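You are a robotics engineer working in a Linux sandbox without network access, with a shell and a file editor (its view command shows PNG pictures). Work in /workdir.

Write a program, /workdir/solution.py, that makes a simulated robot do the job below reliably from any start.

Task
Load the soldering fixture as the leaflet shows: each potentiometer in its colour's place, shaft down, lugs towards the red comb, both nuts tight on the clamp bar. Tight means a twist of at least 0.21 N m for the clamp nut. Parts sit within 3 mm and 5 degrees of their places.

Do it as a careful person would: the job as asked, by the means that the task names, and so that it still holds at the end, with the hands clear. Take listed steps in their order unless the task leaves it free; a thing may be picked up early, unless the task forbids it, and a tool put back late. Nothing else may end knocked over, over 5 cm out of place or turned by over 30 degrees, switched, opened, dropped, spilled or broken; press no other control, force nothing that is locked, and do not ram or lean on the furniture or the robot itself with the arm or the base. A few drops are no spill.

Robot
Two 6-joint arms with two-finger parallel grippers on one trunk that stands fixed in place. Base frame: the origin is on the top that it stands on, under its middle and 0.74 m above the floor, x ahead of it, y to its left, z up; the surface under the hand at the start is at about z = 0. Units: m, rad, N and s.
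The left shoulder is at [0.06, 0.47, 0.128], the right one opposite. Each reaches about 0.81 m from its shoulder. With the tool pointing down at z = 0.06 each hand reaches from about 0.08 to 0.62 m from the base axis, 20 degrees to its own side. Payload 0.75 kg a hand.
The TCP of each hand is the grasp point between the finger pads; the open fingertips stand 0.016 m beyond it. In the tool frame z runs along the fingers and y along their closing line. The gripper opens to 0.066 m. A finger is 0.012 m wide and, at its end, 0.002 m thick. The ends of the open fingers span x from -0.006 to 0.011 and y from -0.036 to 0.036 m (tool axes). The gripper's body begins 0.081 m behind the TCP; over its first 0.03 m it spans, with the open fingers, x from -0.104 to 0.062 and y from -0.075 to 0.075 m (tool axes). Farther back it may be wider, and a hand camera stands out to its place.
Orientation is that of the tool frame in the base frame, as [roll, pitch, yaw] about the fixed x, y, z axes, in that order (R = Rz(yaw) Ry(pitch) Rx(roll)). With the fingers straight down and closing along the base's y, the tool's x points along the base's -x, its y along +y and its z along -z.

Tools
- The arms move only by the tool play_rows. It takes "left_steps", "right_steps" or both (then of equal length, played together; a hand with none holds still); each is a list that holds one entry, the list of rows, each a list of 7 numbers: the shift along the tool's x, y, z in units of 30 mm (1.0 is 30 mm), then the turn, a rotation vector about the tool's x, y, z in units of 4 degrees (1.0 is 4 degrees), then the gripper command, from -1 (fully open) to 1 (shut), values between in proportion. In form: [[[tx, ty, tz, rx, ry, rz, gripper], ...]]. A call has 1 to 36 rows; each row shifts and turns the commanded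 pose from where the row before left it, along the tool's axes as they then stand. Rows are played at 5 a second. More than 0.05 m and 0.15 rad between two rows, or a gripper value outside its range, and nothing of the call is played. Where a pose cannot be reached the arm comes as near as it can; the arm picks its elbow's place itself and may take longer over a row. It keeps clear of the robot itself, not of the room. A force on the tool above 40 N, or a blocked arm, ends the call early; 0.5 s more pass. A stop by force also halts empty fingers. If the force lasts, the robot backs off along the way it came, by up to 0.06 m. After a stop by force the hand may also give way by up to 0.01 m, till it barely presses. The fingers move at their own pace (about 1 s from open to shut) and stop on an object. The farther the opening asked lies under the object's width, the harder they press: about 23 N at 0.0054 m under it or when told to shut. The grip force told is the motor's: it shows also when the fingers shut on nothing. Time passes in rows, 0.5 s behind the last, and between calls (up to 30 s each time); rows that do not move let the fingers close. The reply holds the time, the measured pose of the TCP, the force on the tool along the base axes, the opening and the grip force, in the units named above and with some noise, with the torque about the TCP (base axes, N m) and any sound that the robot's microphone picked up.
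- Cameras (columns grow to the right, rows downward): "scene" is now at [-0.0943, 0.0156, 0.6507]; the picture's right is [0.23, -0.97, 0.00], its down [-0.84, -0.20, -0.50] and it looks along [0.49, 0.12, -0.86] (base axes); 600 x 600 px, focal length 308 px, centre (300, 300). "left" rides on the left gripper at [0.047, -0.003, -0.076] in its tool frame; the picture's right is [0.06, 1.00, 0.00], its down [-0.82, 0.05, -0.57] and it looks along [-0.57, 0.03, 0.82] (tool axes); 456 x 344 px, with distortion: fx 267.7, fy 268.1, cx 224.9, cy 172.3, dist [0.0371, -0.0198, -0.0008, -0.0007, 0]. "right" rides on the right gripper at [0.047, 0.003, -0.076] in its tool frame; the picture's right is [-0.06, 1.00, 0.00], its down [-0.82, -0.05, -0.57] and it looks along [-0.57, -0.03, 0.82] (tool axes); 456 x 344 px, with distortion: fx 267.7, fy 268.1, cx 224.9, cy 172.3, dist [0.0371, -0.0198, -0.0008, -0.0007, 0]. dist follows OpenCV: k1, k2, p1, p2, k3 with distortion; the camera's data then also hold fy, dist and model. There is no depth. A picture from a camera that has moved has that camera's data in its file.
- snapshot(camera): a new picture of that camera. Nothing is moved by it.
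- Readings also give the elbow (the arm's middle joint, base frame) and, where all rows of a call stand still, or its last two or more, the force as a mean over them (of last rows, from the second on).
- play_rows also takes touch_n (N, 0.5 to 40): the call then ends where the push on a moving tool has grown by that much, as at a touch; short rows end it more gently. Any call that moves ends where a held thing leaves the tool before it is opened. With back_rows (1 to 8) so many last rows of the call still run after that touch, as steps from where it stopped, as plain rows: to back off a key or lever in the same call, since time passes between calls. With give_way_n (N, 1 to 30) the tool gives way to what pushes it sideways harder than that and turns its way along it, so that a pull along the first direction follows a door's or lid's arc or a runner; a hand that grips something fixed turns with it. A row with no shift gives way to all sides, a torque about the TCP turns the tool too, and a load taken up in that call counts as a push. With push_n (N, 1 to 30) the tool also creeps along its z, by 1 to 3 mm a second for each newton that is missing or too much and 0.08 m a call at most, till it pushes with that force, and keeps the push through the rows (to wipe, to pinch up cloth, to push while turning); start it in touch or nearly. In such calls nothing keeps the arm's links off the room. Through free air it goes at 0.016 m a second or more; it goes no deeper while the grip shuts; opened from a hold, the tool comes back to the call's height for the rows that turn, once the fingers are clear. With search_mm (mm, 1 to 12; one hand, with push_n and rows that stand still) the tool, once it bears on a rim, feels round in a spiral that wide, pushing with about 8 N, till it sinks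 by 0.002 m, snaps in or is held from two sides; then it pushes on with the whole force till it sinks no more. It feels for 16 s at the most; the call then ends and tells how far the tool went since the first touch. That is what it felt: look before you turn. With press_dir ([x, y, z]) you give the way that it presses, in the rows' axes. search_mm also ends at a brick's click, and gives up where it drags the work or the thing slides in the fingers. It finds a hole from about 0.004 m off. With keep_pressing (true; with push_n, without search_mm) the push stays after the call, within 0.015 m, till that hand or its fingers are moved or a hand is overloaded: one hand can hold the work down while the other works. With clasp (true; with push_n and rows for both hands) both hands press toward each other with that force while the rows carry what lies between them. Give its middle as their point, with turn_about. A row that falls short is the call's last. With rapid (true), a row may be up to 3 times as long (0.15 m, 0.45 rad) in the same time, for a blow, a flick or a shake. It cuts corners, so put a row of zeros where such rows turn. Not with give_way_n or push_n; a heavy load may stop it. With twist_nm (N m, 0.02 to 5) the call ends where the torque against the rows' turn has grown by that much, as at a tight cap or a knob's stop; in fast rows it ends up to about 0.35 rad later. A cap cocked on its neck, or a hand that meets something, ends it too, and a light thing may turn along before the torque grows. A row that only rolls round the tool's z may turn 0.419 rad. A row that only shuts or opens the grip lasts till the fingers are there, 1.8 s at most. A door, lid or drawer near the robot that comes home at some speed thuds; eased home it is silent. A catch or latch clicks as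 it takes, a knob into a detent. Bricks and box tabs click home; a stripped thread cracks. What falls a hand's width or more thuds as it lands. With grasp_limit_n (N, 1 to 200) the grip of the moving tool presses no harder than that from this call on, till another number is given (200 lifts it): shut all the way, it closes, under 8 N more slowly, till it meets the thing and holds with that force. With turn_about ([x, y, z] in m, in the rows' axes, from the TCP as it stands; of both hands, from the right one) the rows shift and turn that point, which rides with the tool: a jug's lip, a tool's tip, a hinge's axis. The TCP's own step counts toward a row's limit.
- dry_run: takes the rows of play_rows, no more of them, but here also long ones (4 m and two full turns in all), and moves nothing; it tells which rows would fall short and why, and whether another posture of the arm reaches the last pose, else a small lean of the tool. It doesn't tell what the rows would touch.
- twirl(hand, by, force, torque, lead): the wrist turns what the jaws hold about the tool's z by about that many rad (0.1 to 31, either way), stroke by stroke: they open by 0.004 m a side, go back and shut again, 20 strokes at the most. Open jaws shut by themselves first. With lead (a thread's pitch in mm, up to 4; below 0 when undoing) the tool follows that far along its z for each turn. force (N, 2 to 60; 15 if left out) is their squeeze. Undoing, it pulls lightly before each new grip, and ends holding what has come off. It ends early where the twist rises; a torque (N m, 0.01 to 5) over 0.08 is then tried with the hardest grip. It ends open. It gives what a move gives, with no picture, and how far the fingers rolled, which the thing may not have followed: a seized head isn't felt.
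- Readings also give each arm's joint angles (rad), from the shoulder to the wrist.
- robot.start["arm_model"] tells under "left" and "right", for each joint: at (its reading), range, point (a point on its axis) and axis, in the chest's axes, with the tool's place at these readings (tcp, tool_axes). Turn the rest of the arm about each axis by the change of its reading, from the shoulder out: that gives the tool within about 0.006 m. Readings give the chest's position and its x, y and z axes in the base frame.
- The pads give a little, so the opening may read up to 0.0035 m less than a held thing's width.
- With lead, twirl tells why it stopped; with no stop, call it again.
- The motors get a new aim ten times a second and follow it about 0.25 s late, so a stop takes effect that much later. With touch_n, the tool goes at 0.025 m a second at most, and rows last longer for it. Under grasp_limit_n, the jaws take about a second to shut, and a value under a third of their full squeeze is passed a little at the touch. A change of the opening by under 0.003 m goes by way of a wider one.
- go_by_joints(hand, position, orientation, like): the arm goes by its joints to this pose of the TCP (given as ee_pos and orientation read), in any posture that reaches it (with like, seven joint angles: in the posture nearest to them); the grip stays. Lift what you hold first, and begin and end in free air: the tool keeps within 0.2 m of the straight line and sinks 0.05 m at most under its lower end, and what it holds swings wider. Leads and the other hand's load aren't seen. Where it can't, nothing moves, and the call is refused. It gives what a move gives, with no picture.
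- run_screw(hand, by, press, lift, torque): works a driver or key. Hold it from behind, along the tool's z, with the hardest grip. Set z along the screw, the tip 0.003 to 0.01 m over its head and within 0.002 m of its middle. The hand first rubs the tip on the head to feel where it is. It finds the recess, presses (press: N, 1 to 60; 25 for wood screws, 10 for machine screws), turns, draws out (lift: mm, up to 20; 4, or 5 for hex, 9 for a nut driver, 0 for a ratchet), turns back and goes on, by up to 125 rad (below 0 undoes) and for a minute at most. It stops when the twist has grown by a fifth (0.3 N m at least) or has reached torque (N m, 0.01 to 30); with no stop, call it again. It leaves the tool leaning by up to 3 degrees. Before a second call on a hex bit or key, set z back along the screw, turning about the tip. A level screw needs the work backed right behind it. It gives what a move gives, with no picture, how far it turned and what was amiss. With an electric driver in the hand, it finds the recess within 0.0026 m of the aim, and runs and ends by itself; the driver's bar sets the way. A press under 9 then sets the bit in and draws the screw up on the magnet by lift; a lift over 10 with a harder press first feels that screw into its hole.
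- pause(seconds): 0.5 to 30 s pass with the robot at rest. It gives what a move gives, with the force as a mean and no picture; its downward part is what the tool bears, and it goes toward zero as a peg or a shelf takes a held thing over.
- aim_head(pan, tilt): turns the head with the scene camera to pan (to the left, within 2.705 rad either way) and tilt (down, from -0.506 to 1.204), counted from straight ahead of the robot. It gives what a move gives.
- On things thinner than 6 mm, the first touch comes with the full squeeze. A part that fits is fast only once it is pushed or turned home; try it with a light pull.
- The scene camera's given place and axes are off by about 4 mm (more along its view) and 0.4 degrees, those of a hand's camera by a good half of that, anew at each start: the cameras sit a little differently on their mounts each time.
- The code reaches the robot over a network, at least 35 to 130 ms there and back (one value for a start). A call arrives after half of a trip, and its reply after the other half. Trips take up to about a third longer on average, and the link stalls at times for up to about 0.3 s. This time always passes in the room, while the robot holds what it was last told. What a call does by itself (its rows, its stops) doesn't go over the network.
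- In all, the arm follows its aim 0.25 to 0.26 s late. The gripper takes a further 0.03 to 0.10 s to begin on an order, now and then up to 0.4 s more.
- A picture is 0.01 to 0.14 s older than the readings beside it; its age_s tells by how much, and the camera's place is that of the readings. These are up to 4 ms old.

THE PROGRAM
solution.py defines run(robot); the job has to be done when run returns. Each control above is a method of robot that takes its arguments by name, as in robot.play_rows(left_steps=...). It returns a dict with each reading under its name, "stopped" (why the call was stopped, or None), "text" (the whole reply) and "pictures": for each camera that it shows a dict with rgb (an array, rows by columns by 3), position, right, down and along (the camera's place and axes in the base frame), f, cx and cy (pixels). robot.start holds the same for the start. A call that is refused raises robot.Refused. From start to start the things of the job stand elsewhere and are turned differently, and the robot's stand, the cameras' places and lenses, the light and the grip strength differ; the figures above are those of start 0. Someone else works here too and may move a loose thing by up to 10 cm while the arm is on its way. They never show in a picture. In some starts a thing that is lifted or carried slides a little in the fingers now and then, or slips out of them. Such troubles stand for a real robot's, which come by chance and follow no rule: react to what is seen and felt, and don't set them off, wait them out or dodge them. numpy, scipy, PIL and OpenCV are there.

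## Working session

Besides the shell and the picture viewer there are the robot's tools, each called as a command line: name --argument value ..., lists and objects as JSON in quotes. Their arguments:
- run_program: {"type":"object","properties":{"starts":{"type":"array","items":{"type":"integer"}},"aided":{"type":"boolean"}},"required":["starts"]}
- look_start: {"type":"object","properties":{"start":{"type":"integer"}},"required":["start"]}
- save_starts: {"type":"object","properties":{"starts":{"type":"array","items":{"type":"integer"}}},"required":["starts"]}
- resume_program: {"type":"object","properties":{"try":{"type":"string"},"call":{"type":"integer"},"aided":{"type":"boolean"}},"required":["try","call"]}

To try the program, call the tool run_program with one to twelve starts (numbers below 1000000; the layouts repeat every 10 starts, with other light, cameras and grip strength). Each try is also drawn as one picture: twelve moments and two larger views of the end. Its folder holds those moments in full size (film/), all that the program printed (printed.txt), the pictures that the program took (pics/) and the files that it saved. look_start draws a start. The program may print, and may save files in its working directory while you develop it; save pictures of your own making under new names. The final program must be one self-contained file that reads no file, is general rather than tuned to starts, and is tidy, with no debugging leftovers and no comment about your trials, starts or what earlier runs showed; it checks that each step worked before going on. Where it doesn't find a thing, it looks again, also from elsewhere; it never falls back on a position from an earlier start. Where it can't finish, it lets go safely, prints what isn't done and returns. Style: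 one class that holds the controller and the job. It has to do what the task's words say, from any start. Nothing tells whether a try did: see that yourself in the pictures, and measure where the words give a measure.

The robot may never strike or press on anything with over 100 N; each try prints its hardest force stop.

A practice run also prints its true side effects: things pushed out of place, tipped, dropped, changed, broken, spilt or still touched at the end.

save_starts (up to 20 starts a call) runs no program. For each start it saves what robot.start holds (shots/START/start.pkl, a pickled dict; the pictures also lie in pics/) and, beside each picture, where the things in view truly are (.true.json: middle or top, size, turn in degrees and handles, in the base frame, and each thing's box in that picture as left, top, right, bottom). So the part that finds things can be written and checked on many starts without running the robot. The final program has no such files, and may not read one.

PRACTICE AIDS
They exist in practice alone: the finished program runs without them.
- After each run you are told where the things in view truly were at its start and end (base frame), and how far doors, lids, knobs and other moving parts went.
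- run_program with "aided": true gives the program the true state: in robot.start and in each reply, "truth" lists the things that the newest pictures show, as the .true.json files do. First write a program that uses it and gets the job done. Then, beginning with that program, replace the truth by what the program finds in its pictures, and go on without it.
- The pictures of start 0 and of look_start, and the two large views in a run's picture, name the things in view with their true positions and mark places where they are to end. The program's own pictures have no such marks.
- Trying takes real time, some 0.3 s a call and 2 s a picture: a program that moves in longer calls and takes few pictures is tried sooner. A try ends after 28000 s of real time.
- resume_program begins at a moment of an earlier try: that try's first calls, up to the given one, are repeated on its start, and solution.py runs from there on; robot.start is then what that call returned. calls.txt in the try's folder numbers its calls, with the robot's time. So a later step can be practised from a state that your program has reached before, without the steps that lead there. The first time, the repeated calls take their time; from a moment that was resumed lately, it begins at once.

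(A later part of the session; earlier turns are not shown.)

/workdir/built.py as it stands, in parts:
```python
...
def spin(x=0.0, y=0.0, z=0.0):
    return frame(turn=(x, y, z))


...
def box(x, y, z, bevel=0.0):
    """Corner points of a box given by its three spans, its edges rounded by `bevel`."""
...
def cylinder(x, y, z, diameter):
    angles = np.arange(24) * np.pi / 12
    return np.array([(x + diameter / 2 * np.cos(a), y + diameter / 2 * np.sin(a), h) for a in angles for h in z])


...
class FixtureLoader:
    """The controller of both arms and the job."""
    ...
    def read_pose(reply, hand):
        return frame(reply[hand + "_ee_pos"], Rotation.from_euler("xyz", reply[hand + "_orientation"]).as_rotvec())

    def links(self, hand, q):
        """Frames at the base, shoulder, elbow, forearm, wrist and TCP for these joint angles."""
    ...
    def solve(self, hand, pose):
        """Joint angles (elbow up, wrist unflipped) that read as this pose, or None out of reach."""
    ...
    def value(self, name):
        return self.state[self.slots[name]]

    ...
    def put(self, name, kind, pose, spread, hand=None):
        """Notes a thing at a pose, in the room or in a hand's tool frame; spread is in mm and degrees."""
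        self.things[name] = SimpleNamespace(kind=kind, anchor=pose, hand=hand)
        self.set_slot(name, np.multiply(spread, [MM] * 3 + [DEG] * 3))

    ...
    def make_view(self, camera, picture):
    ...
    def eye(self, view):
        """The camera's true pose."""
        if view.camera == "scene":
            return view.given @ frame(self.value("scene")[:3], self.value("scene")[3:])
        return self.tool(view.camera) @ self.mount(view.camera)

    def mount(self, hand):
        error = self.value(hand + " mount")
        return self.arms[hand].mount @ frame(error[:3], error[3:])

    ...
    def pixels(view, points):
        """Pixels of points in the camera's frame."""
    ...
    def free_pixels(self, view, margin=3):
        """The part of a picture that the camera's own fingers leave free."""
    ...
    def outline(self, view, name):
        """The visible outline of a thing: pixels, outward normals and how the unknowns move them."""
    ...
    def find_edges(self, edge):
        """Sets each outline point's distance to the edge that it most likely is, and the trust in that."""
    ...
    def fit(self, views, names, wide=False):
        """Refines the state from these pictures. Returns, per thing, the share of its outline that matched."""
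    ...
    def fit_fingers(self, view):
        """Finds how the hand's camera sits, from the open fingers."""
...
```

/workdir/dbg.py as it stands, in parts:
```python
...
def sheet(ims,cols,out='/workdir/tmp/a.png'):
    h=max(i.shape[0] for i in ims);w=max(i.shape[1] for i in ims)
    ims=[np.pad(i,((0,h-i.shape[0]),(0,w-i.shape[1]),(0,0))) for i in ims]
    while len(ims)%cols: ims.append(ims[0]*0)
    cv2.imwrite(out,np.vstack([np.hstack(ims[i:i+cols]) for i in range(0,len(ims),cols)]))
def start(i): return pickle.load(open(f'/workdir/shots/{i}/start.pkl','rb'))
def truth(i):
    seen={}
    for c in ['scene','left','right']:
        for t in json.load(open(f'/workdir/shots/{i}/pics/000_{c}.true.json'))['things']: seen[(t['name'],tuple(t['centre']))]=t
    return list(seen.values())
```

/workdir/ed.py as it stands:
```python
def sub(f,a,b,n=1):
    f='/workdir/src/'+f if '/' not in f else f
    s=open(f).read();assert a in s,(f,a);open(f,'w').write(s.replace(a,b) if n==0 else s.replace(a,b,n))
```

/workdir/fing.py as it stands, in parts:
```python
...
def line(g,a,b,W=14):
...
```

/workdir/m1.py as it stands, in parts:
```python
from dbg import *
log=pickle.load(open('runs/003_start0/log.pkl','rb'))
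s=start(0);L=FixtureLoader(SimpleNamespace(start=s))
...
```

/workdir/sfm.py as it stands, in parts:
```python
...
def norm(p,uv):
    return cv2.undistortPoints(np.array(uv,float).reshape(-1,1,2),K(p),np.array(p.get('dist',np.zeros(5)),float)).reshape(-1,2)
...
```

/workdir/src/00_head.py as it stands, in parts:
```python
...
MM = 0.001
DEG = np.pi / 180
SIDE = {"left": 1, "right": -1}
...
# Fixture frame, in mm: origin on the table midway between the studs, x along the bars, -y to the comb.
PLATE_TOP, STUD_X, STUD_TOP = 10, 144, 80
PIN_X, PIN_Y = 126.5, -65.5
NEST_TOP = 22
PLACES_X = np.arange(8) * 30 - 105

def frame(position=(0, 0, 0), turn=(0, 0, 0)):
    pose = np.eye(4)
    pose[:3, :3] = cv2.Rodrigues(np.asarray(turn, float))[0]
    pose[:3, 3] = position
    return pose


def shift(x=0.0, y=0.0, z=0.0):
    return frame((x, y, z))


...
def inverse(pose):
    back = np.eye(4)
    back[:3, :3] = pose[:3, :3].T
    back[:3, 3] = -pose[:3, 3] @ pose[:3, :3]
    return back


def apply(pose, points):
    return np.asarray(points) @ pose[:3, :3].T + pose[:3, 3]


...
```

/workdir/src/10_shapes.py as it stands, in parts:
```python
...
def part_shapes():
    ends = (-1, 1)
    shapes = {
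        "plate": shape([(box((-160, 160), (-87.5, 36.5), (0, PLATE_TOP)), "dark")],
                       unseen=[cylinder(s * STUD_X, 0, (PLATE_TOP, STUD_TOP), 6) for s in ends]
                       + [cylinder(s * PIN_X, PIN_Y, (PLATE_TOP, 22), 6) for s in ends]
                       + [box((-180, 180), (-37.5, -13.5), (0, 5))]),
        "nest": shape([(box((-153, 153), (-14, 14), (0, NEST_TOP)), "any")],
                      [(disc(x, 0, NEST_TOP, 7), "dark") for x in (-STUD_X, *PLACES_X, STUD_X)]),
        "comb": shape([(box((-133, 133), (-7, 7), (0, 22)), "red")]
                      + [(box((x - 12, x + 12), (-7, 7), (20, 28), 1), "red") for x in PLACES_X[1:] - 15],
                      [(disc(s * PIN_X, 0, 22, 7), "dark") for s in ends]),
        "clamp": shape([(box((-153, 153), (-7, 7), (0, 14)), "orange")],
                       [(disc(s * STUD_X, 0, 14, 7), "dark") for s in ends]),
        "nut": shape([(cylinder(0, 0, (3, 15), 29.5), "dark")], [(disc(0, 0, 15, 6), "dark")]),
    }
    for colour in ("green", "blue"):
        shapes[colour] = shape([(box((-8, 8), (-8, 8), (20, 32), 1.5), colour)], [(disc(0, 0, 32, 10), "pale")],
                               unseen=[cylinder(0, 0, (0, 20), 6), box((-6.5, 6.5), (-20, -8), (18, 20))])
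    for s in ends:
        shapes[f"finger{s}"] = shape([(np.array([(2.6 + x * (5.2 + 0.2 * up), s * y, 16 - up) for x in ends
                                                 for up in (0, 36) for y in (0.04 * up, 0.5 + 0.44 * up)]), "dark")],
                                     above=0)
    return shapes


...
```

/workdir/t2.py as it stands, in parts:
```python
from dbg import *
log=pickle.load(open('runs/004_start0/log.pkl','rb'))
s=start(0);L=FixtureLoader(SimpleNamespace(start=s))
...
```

View /workdir/tmp/a.png

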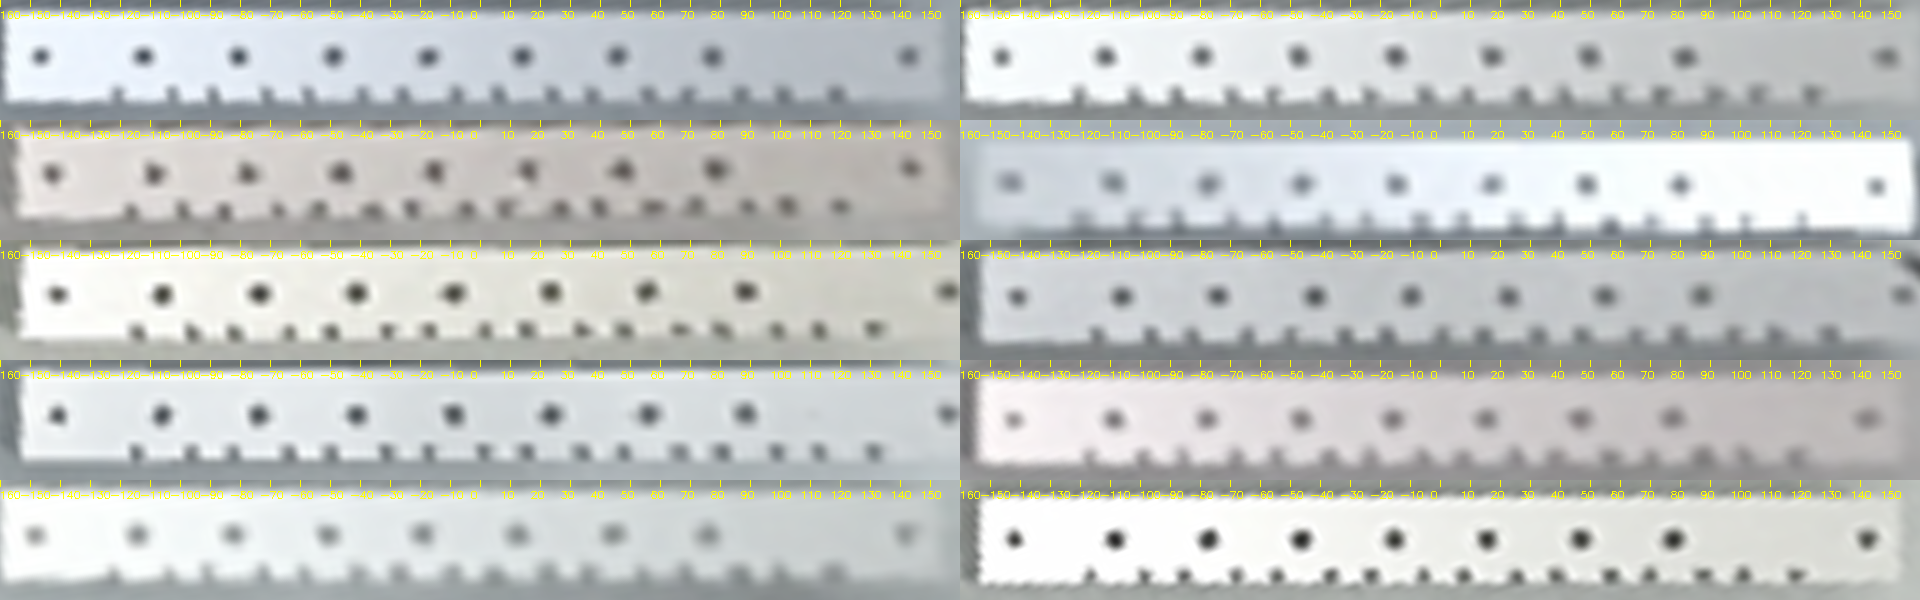

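View /workdir/tmp/b.png

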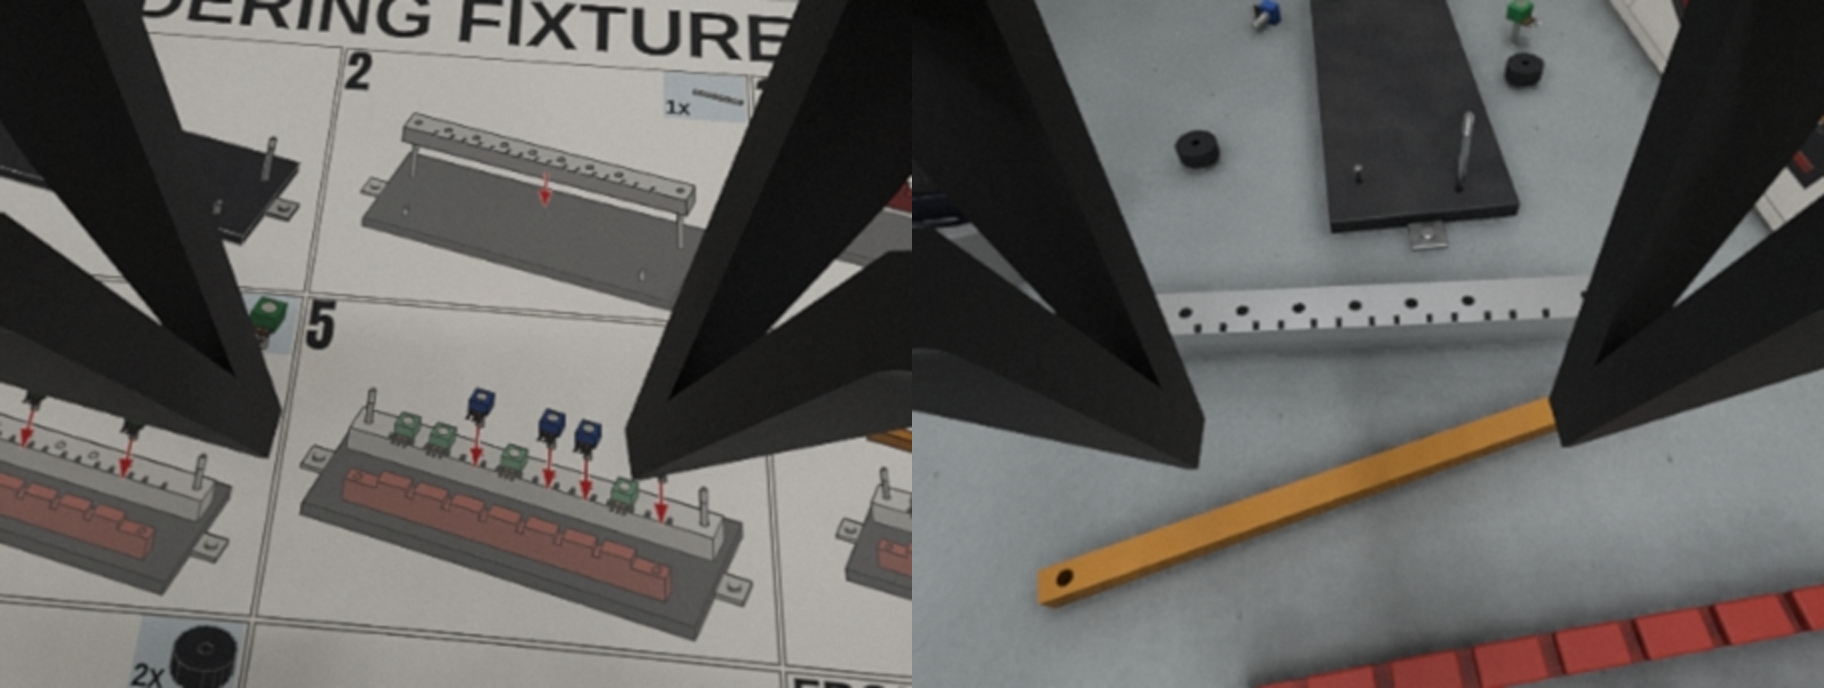

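```bash
cd /workdir; cat > m3.py <<'EOF'
from dbg import *
for i in range(10):
    s=start(i);p=s['pictures']['scene']
    print(i,{k:(np.round(v,3).tolist() if k!='rgb' and not isinstance(v,str) else '') for k,v in p.items() if k!='rgb'})
    print('  ',sorted({(t['name'],tuple(t['size'])) for t in truth(i)}))
EOF
python3 m3.py
```

```text
0 {'position': [-0.094, 0.016, 0.651], 'right': [0.231, -0.973, 0.0], 'down': [-0.841, -0.2, -0.503], 'along': [0.49, 0.116, -0.864], 'f': 307.7, 'cx': 300.0, 'cy': 300.0, 'age_s': 0.081}
   [('blue potentiometer', (0.016, 0.028, 0.032)), ('clamp bar', (0.306, 0.014, 0.014)), ('clamp nut', (0.03, 0.03, 0.015)), ('green potentiometer', (0.016, 0.028, 0.032)), ('lead comb', (0.266, 0.014, 0.028)), ('nest bar', (0.306, 0.028, 0.025)), ('spacer', (0.014, 0.014, 0.034)), ('thumb nut', (0.025, 0.025, 0.015))]
1 {'position': [-0.093, 0.026, 0.656], 'right': [0.36, -0.933, 0.0], 'down': [-0.769, -0.297, -0.566], 'along': [0.528, 0.204, -0.824], 'f': 246.3, 'cx': 300.0, 'cy': 300.0, 'age_s': 0.04}
   [('blue potentiometer', (0.016, 0.028, 0.032)), ('clamp bar', (0.306, 0.014, 0.014)), ('clamp nut', (0.03, 0.03, 0.015)), ('green potentiometer', (0.016, 0.028, 0.032)), ('lead comb', (0.266, 0.014, 0.028)), ('nest bar', (0.306, 0.028, 0.025)), ('spacer', (0.014, 0.014, 0.034)), ('thumb nut', (0.025, 0.025, 0.015))]
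2 {'position': [-0.099, 0.016, 0.646], 'right': [0.259, -0.966, 0.0], 'down': [-0.864, -0.232, -0.446], 'along': [0.431, 0.116, -0.895], 'f': 245.3, 'cx': 300.0, 'cy': 300.0, 'age_s': 0.115}
   [('blue potentiometer', (0.016, 0.028, 0.032)), ('clamp bar', (0.306, 0.014, 0.014)), ('clamp nut', (0.03, 0.03, 0.015)), ('green potentiometer', (0.016, 0.028, 0.032)), ('lead comb', (0.266, 0.014, 0.028)), ('nest bar', (0.306, 0.028, 0.025)), ('spacer', (0.014, 0.014, 0.034)), ('thumb nut', (0.025, 0.025, 0.015))]
3 {'position': [-0.095, 0.008, 0.649], 'right': [0.124, -0.992, 0.0], 'down': [-0.869, -0.109, -0.483], 'along': [0.479, 0.06, -0.876], 'f': 234.2, 'cx': 300.0, 'cy': 300.0, 'age_s': 0.039}
   [('blue potentiometer', (0.016, 0.028, 0.032)), ('clamp bar', (0.306, 0.014, 0.014)), ('clamp nut', (0.03, 0.03, 0.015)), ('green potentiometer', (0.016, 0.028, 0.032)), ('lead comb', (0.266, 0.014, 0.028)), ('nest bar', (0.306, 0.028, 0.025)), ('spacer', (0.014, 0.014, 0.034)), ('thumb nut', (0.025, 0.025, 0.015))]
4 {'position': [-0.099, 0.011, 0.646], 'right': [0.175, -0.984, 0.0], 'down': [-0.887, -0.158, -0.434], 'along': [0.428, 0.076, -0.901], 'f': 300.7, 'cx': 300.0, 'cy': 300.0, 'age_s': 0.036}
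   [('blue potentiometer', (0.016, 0.028, 0.032)), ('clamp bar', (0.306, 0.014, 0.014)), ('clamp nut', (0.03, 0.03, 0.015)), ('green potentiometer', (0.016, 0.028, 0.032)), ('lead comb', (0.266, 0.014, 0.028)), ('nest bar', (0.306, 0.028, 0.025)), ('spacer', (0.014, 0.014, 0.034)), ('thumb nut', (0.025, 0.025, 0.015))]
5 {'position': [-0.093, 0.013, 0.651], 'right': [0.197, -0.98, 0.0], 'down': [-0.843, -0.169, -0.511], 'along': [0.501, 0.1, -0.86], 'f': 310.8, 'cx': 300.0, 'cy': 300.0, 'age_s': 0.086}
   [('blue potentiometer', (0.016, 0.028, 0.032)), ('clamp bar', (0.306, 0.014, 0.014)), ('clamp nut', (0.03, 0.03, 0.015)), ('dimmer board', (0.25, 0.092, 0.029)), ('fixture leaflet', (0.42, 0.193, 0.265)), ('green potentiometer', (0.016, 0.028, 0.032)), ('lead comb', (0.266, 0.014, 0.028)), ('nest bar', (0.306, 0.028, 0.025)), ('potentiometer rack', (0.104, 0.2, 0.024))]
6 {'position': [-0.09, 0.02, 0.657], 'right': [0.281, -0.96, 0.0], 'down': [-0.782, -0.229, -0.58], 'along': [0.557, 0.163, -0.815], 'f': 285.3, 'cx': 300.0, 'cy': 300.0, 'age_s': 0.117}
   [('blue potentiometer', (0.016, 0.028, 0.032)), ('clamp bar', (0.306, 0.014, 0.014)), ('clamp nut', (0.03, 0.03, 0.015)), ('dimmer board', (0.25, 0.092, 0.029)), ('fixture leaflet', (0.42, 0.193, 0.265)), ('green potentiometer', (0.016, 0.028, 0.032)), ('lead comb', (0.266, 0.014, 0.028)), ('nest bar', (0.306, 0.028, 0.025)), ('potentiometer rack', (0.104, 0.2, 0.024))]
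7 {'position': [-0.089, 0.026, 0.66], 'right': [0.344, -0.939, 0.0], 'down': [-0.746, -0.274, -0.607], 'along': [0.57, 0.209, -0.794], 'f': 259.8, 'cx': 300.0, 'cy': 300.0, 'age_s': 0.038}
   [('blue potentiometer', (0.016, 0.028, 0.032)), ('clamp bar', (0.306, 0.014, 0.014)), ('clamp nut', (0.03, 0.03, 0.015)), ('green potentiometer', (0.016, 0.028, 0.032)), ('lead comb', (0.266, 0.014, 0.028)), ('nest bar', (0.306, 0.028, 0.025)), ('spacer', (0.014, 0.014, 0.034)), ('thumb nut', (0.025, 0.025, 0.015))]
8 {'position': [-0.1, 0.015, 0.646], 'right': [0.237, -0.972, 0.0], 'down': [-0.876, -0.214, -0.433], 'along': [0.42, 0.103, -0.902], 'f': 236.8, 'cx': 300.0, 'cy': 300.0, 'age_s': 0.082}
   [('blue potentiometer', (0.016, 0.028, 0.032)), ('clamp bar', (0.306, 0.014, 0.014)), ('clamp nut', (0.03, 0.03, 0.015)), ('green potentiometer', (0.016, 0.028, 0.032)), ('lead comb', (0.266, 0.014, 0.028)), ('nest bar', (0.306, 0.028, 0.025)), ('spacer', (0.014, 0.014, 0.034)), ('thumb nut', (0.025, 0.025, 0.015))]
9 {'position': [-0.095, 0.017, 0.65], 'right': [0.253, -0.968, 0.0], 'down': [-0.838, -0.219, -0.499], 'along': [0.483, 0.126, -0.867], 'f': 309.2, 'cx': 300.0, 'cy': 300.0, 'age_s': 0.107}
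   [('blue potentiometer', (0.016, 0.028, 0.032)), ('clamp bar', (0.306, 0.014, 0.014)), ('clamp nut', (0.03, 0.03, 0.015)), ('green potentiometer', (0.016, 0.028, 0.032)), ('lead comb', (0.266, 0.014, 0.028)), ('nest bar', (0.306, 0.028, 0.025)), ('spacer', (0.014, 0.014, 0.034)), ('thumb nut', (0.025, 0.025, 0.015))]
```

```bash
cd /workdir; python3 - <<'EOF'
from ed import sub
sub('00_head.py','PLACES_X = np.arange(8) * 30 - 105','PLACES_X = (np.arange(8) - 3.5) * 31')
sub('00_head.py','10, 144, 80','10, 142, 80')
sub('00_head.py','126.5, -65.5','124.2, -65.5')
sub('10_shapes.py','(-STUD_X, *PLACES_X, STUD_X)','(-STUD_X, *PLACES_X[:7], STUD_X)')
sub('10_shapes.py','PLACES_X[1:] - 15','PLACES_X[1:] - 15.5')
EOF
cat > m4.py <<'EOF'
from dbg import *
def ortho(L,v,P,xs,ys,z,sc):
    X,Y=np.meshgrid(np.arange(xs[0],xs[1],1/sc),np.arange(ys[1],ys[0],-1/sc))
    p=np.stack([X,Y,X*0+z],-1)*MM
    px=np.float32(L.pixels(v,apply(inverse(L.eye(v))@P,p)))
    return cv2.remap(v.rgb,px,None,cv2.INTER_CUBIC),cv2.remap(L.free_pixels(v),px,None,cv2.INTER_NEAREST)
log=pickle.load(open('runs/004_start0/log.pkl','rb'))
s=start(0);L=FixtureLoader(SimpleNamespace(start=s))
for h in SIDE: L.fit_fingers(L.make_view(h,s['pictures'][h]))
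names=[]
for t in truth(0):
    a=t['yaw']*DEG;k={'nest bar':'nest','clamp bar':'clamp','lead comb':'comb','clamp nut':'nut'}.get(t['name'],t['name'].split()[0])
    if k not in L.shapes: continue
    n=k if k in('nest','comb','clamp') else k+str(len(names))
    L.put(n,k,frame((*t['centre'][:2],0),(0,0,a))@shift(y=0.006 if k in('green','blue') else 0),[.4,.4,0.01,0.01,0.01,.4],None);names.append(n)
pics=[r['pictures']['left'] for tag,r,k in log if tag=='snap']
pics+=[r['pictures']['left'] for n,r in pickle.load(open('runs/003_start0/log.pkl','rb')) if n[:3] in('pla','pot','nut')]
P=frame((0.2985,0.130,0),(0,0,-np.pi/2))
stack=[];views=[]
for rep in range(2):
  for p in pics:
    v=L.make_view('left',p);m=L.fit([v],names,True)
    if rep: 
        stack.append(ortho(L,v,P,(-190,190),(-100,50),10,4));views.append((v,L.eye(v)))
print(L.value('left')[:6]/DEG,L.value('left')[6:9]*1e3,L.value('left')[9:]/DEG,L.mount('left')[:3,3]*1e3)
A=np.array([np.where(m[...,None]>0,i,np.nan).astype(np.float16) for i,m in stack[:35:2]])
M=np.nanmedian(A.astype(np.float32),0)
im=(255*(np.nan_to_num(M).clip(0,255)/255)**.7).astype(np.uint8)[...,::-1].copy()
for x in range(-180,190,20): u=(x+190)*4;cv2.line(im,(u,0),(u,6),(0,255,255));cv2.putText(im,str(x),(u-10,18),0,.35,(0,255,255))
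cv2.imwrite('tmp/a.png',im)
g=np.nanmean(M,2)
def edge(prof,o,sg):
    d=np.abs(np.gradient(cv2.GaussianBlur(prof[None],(0,0),2)[0]));return [round(o+sg*i/4,2) for i in range(1,len(d)-1) if d[i]>d[i-1] and d[i]>=d[i+1] and d[i]>1.5]
print(edge(g[320:380].mean(0),-190,1),edge(g[80:140].mean(0),-190,1),edge(g[:,600:900].mean(1),50,-1),edge(g[:,200:400].mean(1),50,-1),edge(g[:,1100:1200].mean(1),50,-1))
pickle.dump([(v.rgb.astype(np.uint8),v.focal,v.centre,v.lens,e) for v,e in views],open('tmp/views.pkl','wb'))
EOF
python3 m4.py 2>&1 | grep -v Warn
```

```text
[ 0.53  0.41 -0.6  -1.93 -1.84  0.75] [-7.64 -1.3   0.36] [-0.36 -0.21  0.32] [ 45.12  -3.91 -77.99]
[-160.5, 162.0, 176.5] [-160.5, 160.75] [37.25, -88.5] [37.25, -88.75] [37.25, -88.25]
```

View /workdir/tmp/a.png

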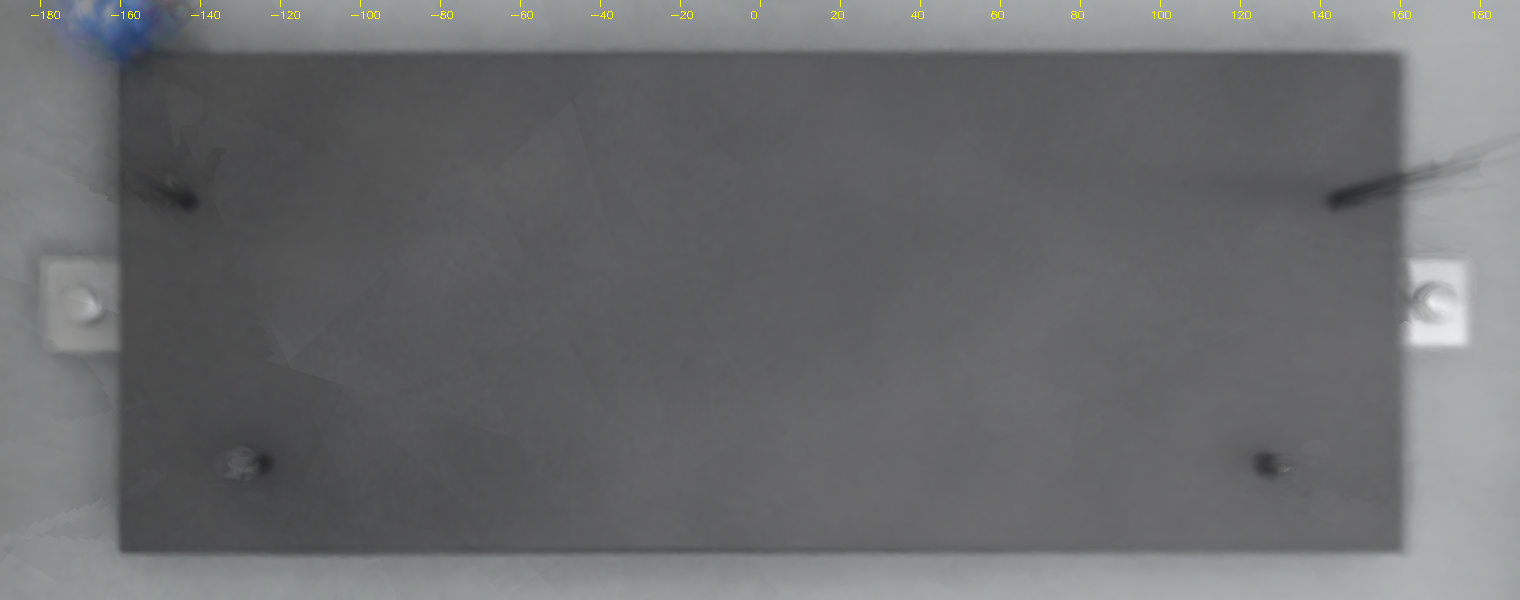

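```bash
cd /workdir; cat > m5.py <<'EOF'
from dbg import *
from scipy.optimize import least_squares
V=pickle.load(open('tmp/views.pkl','rb'))
s=start(0);L=FixtureLoader(SimpleNamespace(start=s))
for h in SIDE: L.fit_fingers(L.make_view(h,s['pictures'][h]))
P=frame((0.2985,0.130,0),(0,0,-np.pi/2))
L.put('plate','plate',P,[.3,.3,0.01,0.01,0.01,.1])
L.covariance*=1e-3
obs=[]
for rgb,f,c,lens,e in V:
    v=SimpleNamespace(camera='left',rgb=rgb.astype(np.float32),focal=f,centre=c,lens=lens)
    L.eye=lambda v,e=e:e
    ed=L.outline(v,'plate')
    if len(ed.pixel)<10: continue
    ed.limit=2;L.covariance=np.eye(len(L.state))*1e-5;L.find_edges(ed)
    ok=ed.trust>.6
    obs.append((v,e,(ed.pixel+ed.gap[:,None]*ed.normal)[ok]))
def res(t):
    out=[]
    for v,e,px in obs:
        fl=cv2.undistortPoints((px[:,None]-v.centre)/v.focal,np.eye(3),v.lens)[:,0]
        p=apply(inverse(e)@P@spin(z=t[5]*DEG),box(t[0:2],t[2:4],(t[6],t[4]))*MM)
        if p[:,2].min()<0.02: continue
        h=ConvexHull(p[:,:2]/p[:,2:]).equations
        out.append((fl@h[:,:2].T+h[:,2]).max(1)*268)
    return np.concatenate(out)
r=least_squares(res,[-160,160,-87.5,36.5,10,0,0],loss='cauchy',f_scale=.4);print(r.x,np.median(np.abs(r.fun)))
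def proj(v,e,pts): return L.pixels(v,apply(inverse(e)@P,np.array(pts)*MM))
ims=[]
for rgb,f,c,lens,e in V[35:40]+V[:35:3]:
    v=SimpleNamespace(focal=f,centre=c,lens=lens)
    for x,y,top in [(-142,0,80),(142,0,80),(-124,-65.5,25),(124,-65.5,25)]:
        m=proj(v,e,[(x,y,(top+10)/2)])[0];d=np.linalg.norm(apply(inverse(e)@P,np.array((x,y,top))*MM))
        if not(30<m[0]<426 and 150<m[1]<320) or d>0.25: continue
        R=int((top+10)/d*.16)+8;sc=170/R
        M=np.array([[sc,0,170-sc*m[0]],[0,sc,170-sc*m[1]]]);im=cv2.warpAffine((255*(rgb/255)**.6).astype(np.uint8)[...,::-1],M,(340,340),flags=2)
        for z in range(10,top+11,10 if top>40 else 5):
            q=proj(v,e,[(x,y,z)])[0]*sc+M[:,2];cv2.circle(im,tuple(np.int32(q).tolist()),1,(0,0,255),-1);cv2.putText(im,str(z),(int(q[0])+22,int(q[1])),0,.35,(0,255,255))
        for z in (12,top-10):
          for q in proj(v,e,cylinder(x,y,(z,),6))[::2]*sc+M[:,2]: cv2.circle(im,tuple(np.int32(q).tolist()),0,(0,255,0),-1)
        cv2.putText(im,f'{x} d{d:.2f}',(2,12),0,.45,(0,255,0));ims.append(im)
sheet(ims[:15],5)
EOF
python3 m5.py 2>&1 | grep -v Warn
```

```text
Traceback (most recent call last):
  File "/workdir/m5.py", line 27, in <module>
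    r=least_squares(res,[-160,160,-87.5,36.5,10,0,0],loss='cauchy',f_scale=.4);print(r.x,np.median(np.abs(r.fun)))
ValueError: could not broadcast input array from shape (9577,) into shape (9709,)
```

View /workdir/tmp/a.png

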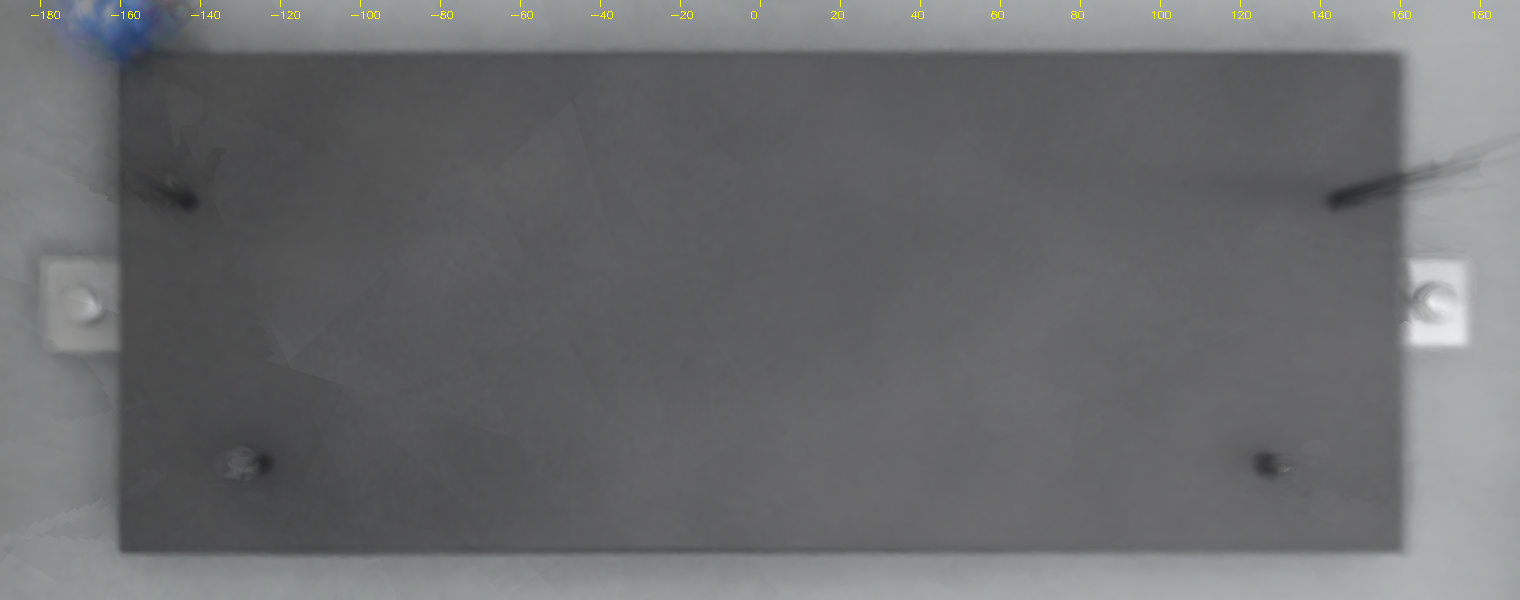

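```bash
cd /workdir; python3 - <<'EOF'
from ed import sub
sub('./m5.py',"        if p[:,2].min()<0.02: continue\n","")
sub('./m5.py',"    if len(ed.pixel)<10: continue\n","    if len(ed.pixel)<10 or apply(inverse(e)@P,box((-160,160),(-88,37),(0,10))*MM)[:,2].min()<0.03: continue\n")
EOF
python3 m5.py 2>&1 | grep -v Warn
```

```text
[-160.23  160.52  -88.16   37.07   10.74    0.04    1.2 ] 0.1352758921675415
```

View /workdir/tmp/a.png

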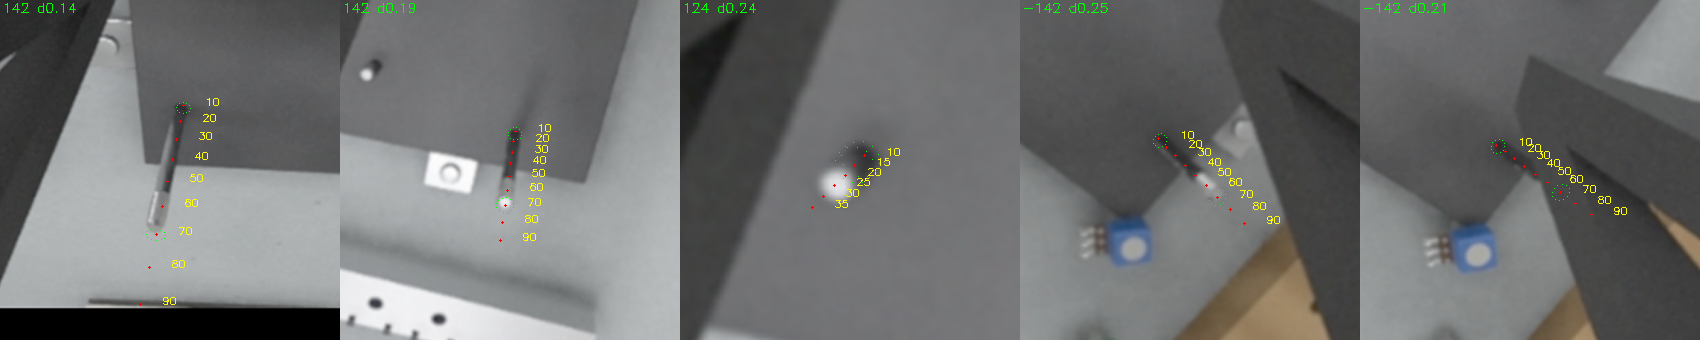

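```bash
cd /workdir; cat > m6.py <<'EOF'
from dbg import *
s=start(0);L=FixtureLoader(SimpleNamespace(start=s))
for h in SIDE: print(L.arms[h].limits.T,L.arms[h].shoulder)
log=pickle.load(open('runs/004_start0/log.pkl','rb'))
A=L.arms['left'];prev=A.q;D=[]
for i,(tag,r,k) in enumerate(log):
    if tag=='snap':continue
    q=A.signs*np.array(r['left_joint angles'])[A.joints];q2=L.solve('left',L.read_pose(r,'left'))
    if tag=='go':
        P=np.eye(4);P[:3,:3]=k['R'];P[:3,3]=k['p'];qc=L.solve('left',P);d=np.sign(q-prev);mv=np.abs(q-prev)
        li=L.links('left',q);pts=np.array([x[:3,3] for x in li]);u=li[0][:3,0]
        lev=(pts-pts[0])@u
        D.append((q2-qc,d,mv,lev))
    prev=q
print(r.keys());print(r['left_ee_pos'],r['left_orientation'],r['left_joint angles'],(q-q2)*1e3)
e,d,mv,lev=map(np.array,zip(*D))
for j in range(6):
    ok=mv[:,j]>0.03
    el,wr,tc=lev[:,2],lev[:,4],lev[:,5]
    tau={1:0.25*el+0.4*wr+0.35*tc,2:0.55*(wr-el)+.45*(tc-el),4:tc-wr}.get(j,el*0)
    X=np.c_[tau,d[:,j],d[:,j]*np.abs(tau),np.ones(len(e))][ok];y=e[ok,j]*1e3
    c=np.linalg.lstsq(X,y,rcond=None)[0];print(j,ok.sum(),c,np.std(y-X@c),tau.min().round(2),tau.max().round(2))
    if j==1:
        X=np.c_[el,wr,tc,d[:,j],d[:,j]*el,d[:,j]*wr,d[:,j]*tc][ok];c=np.linalg.lstsq(X,y,rcond=None)[0];print(c,np.std(y-X@c))
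EOF
python3 m6.py; sed -n 9,50p runs/004_start0/printed.txt | cut -c1-150
```

```text
[[-3.05 -1.82  0.03 -3.05 -1.83 -3.05]
 [ 3.05  1.22  3.11  3.05  2.2   3.05]] [0.06 0.47 0.13]
[[-3.05 -1.82  0.03 -3.05 -1.83 -3.05]
 [ 3.05  1.22  3.11  3.05  2.2   3.05]] [ 0.06 -0.47  0.13]
dict_keys(['stopped', 'taken', 'pictures'])
zero10 t 16.4 err mm [-1.3  1.7 -5. ] deg [ 0.49  0.4  -0.04] F [0.3, 1.0, -0.2] None
zero10 t 19.0 err mm [-1.2  1.5 -5.1] deg [ 0.49  0.29 -0.04] F [-0.7, 1.2, 0.2] None
zero10 t 21.5 err mm [-1.2  1.4 -5.2] deg [ 0.49  0.29 -0.04] F [-0.5, 1.4, -0.2] None
step 0 cmd 1.0 t 22.3 err mm [-1.2  1.3 -5.2] deg [ 0.49  0.29 -0.04] F [-1.2, 1.6, -1.0] None
step 0 cmd 2.0 t 23.0 err mm [-0.8  1.4 -5.2] deg [0.49 0.29 0.09] F [-2.9, 2.1, -0.3] None
step 0 cmd 3.0 t 23.8 err mm [ 0.5  2.  -4.6] deg [ 0.49  0.29 -0.04] F [-3.1, 3.0, -1.6] None
step 0 cmd 4.0 t 24.5 err mm [ 1.   1.6 -4.9] deg [0.49 0.29 0.09] F [-2.9, 2.9, -0.9] None
step 0 cmd 5.0 t 25.3 err mm [ 1.6  1.8 -4.8] deg [ 0.49  0.29 -0.04] F [-1.8, 2.2, -0.3] None
step 0 cmd 6.0 t 26.0 err mm [ 3.   2.2 -5.4] deg [ 0.49  0.29 -0.04] F [-2.8, 2.9, -0.6] None
step 0 cmd 7.0 t 26.8 err mm [ 4.9  1.6 -5.7] deg [ 0.49  0.29 -0.04] F [-3.8, 3.5, -2.0] None
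step 0 cmd 8.0 t 27.5 err mm [ 5.1  1.5 -5.6] deg [ 0.38  0.29 -0.03] F [-2.9, 3.4, -0.8] None
step 0 cmd 7.0 t 28.2 err mm [ 5.2  1.5 -5.5] deg [ 0.38  0.29 -0.03] F [-2.1, 1.3, -0.6] None
step 0 cmd 6.0 t 29.0 err mm [ 5.2  1.5 -5.5] deg [ 0.38  0.29 -0.03] F [-0.4, 0.2, 0.1] None
step 0 cmd 5.0 t 29.7 err mm [ 5.2  1.5 -5.5] deg [ 0.38  0.29 -0.03] F [-0.7, 0.6, -0.5] None
step 0 cmd 4.0 t 30.5 err mm [ 5.1  1.5 -5.6] deg [0.49 0.29 0.09] F [0.8, -0.6, -0.2] None
step 0 cmd 3.0 t 31.2 err mm [ 4.3  0.7 -5.8] deg [0.49 0.29 0.09] F [1.4, -1.3, 1.6] None
step 0 cmd 2.0 t 32.0 err mm [ 3.2  0.1 -5.8] deg [0.49 0.29 0.09] F [0.9, -1.6, 1.4] None
step 0 cmd 1.0 t 32.7 err mm [ 1.8  0.7 -6.9] deg [0.72 0.4  0.09] F [2.4, -3.5, 0.8] None
step 0 cmd 0.0 t 33.5 err mm [ 1.1  0.  -7.2] deg [0.72 0.52 0.09] F [0.6, -2.1, 1.3] None
step 0 cmd -1.0 t 34.2 err mm [-0.4  0.7 -8.5] deg [0.89 0.57 0.09] F [1.3, -1.7, 1.8] None
step 0 cmd -2.0 t 35.0 err mm [-1.  -0.1 -8.7] deg [0.89 0.57 0.09] F [1.4, -1.4, 0.8] None
step 1 cmd 1.0 t 35.7 err mm [-1.8  0.5 -9.2] deg [1.01 0.69 0.09] F [1.8, -2.6, 0.7] None
step 1 cmd 2.0 t 36.5 err mm [ -2.9   1.9 -11.7] deg [1.29 0.92 0.08] F [1.9, -2.6, 0.7] None
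step 1 cmd 3.0 t 37.2 err mm [ -3.    2.  -11.8] deg [1.29 0.92 0.08] F [1.8, -2.4, 0.1] None
step 1 cmd 4.0 t 38.0 err mm [ -3.5   3.  -12.5] deg [1.41 0.98 0.08] F [2.8, -4.4, 0.2] None
step 1 cmd 5.0 t 38.7 err mm [ -2.9   3.8 -12.8] deg [1.52 1.09 0.08] F [2.2, -2.9, 0.5] None
step 1 cmd 6.0 t 39.4 err mm [ -2.6   5.1 -13.9] deg [1.58 1.2  0.07] F [3.4, -3.4, 0.4] None
step 1 cmd 7.0 t 40.2 err mm [ -3.3   5.9 -14.4] deg [1.69 1.26 0.07] F [2.9, -3.9, 0.8] None
step 1 cmd 8.0 t 40.9 err mm [ -3.    7.3 -15. ] deg [1.69 1.26 0.07] F [3.3, -4.0, 0.5] None
step 1 cmd 7.0 t 41.7 err mm [ -3.1   7.4 -15. ] deg [1.69 1.26 0.07] F [2.6, -2.0, -1.7] None
step 1 cmd 6.0 t 42.4 err mm [ -3.1   7.4 -14.8] deg [1.69 1.26 0.07] F [0.8, -1.4, -0.4] None
step 1 cmd 5.0 t 43.2 err mm [ -3.    7.4 -14.6] deg [1.69 1.26 0.07] F [0.3, 0.8, -0.8] None
step 1 cmd 4.0 t 43.9 err mm [ -3.    7.1 -14.2] deg [1.69 1.26 0.07] F [0.2, 1.3, -2.0] None
step 1 cmd 3.0 t 44.7 err mm [ -3.3   5.5 -13.1] deg [1.47 1.09 0.08] F [-0.6, 2.3, -2.7] None
step 1 cmd 2.0 t 45.4 err mm [ -3.1   5.  -12.5] deg [1.41 0.98 0.08] F [0.0, 1.4, -1.8] None
step 1 cmd 1.0 t 46.2 err mm [ -3.    4.1 -11. ] deg [1.29 0.98 0.08] F [-0.8, 1.2, -1.3] None
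step 1 cmd 0.0 t 46.9 err mm [ -3.2   3.5 -10.5] deg [1.29 0.86 0.08] F [-1.6, 1.9, -2.1] None
step 1 cmd -1.0 t 47.6 err mm [-3.1  2.  -9. ] deg [1.06 0.8  0.08] F [-1.5, 2.7, -1.8] None
step 1 cmd -2.0 t 48.4 err mm [-3.2  0.6 -7.7] deg [0.89 0.57 0.09] F [-2.2, 2.3, -1.6] None
step 2 cmd 1.0 t 49.1 err mm [-3.3  0.7 -6.8] deg [1.01 0.69 0.09] F [-1.6, 2.6, -1.7] None
step 2 cmd 2.0 t 49.9 err mm [-2.9  0.1 -5.6] deg [0.89 0.57 0.09] F [-3.0, 3.2, -0.1] None
step 2 cmd 3.0 t 50.6 err mm [-3.1  0.1 -5. ] deg [1.01 0.69 0.09] F [-2.3, 2.7, -0.8] NoneTraceback (most recent call last):
  File "/workdir/m6.py", line 15, in <module>
    print(r.keys());print(r['left_ee_pos'],r['left_orientation'],r['left_joint angles'],(q-q2)*1e3)
                          ~^^^^^^^^^^^^^^^
KeyError: 'left_ee_pos'
```

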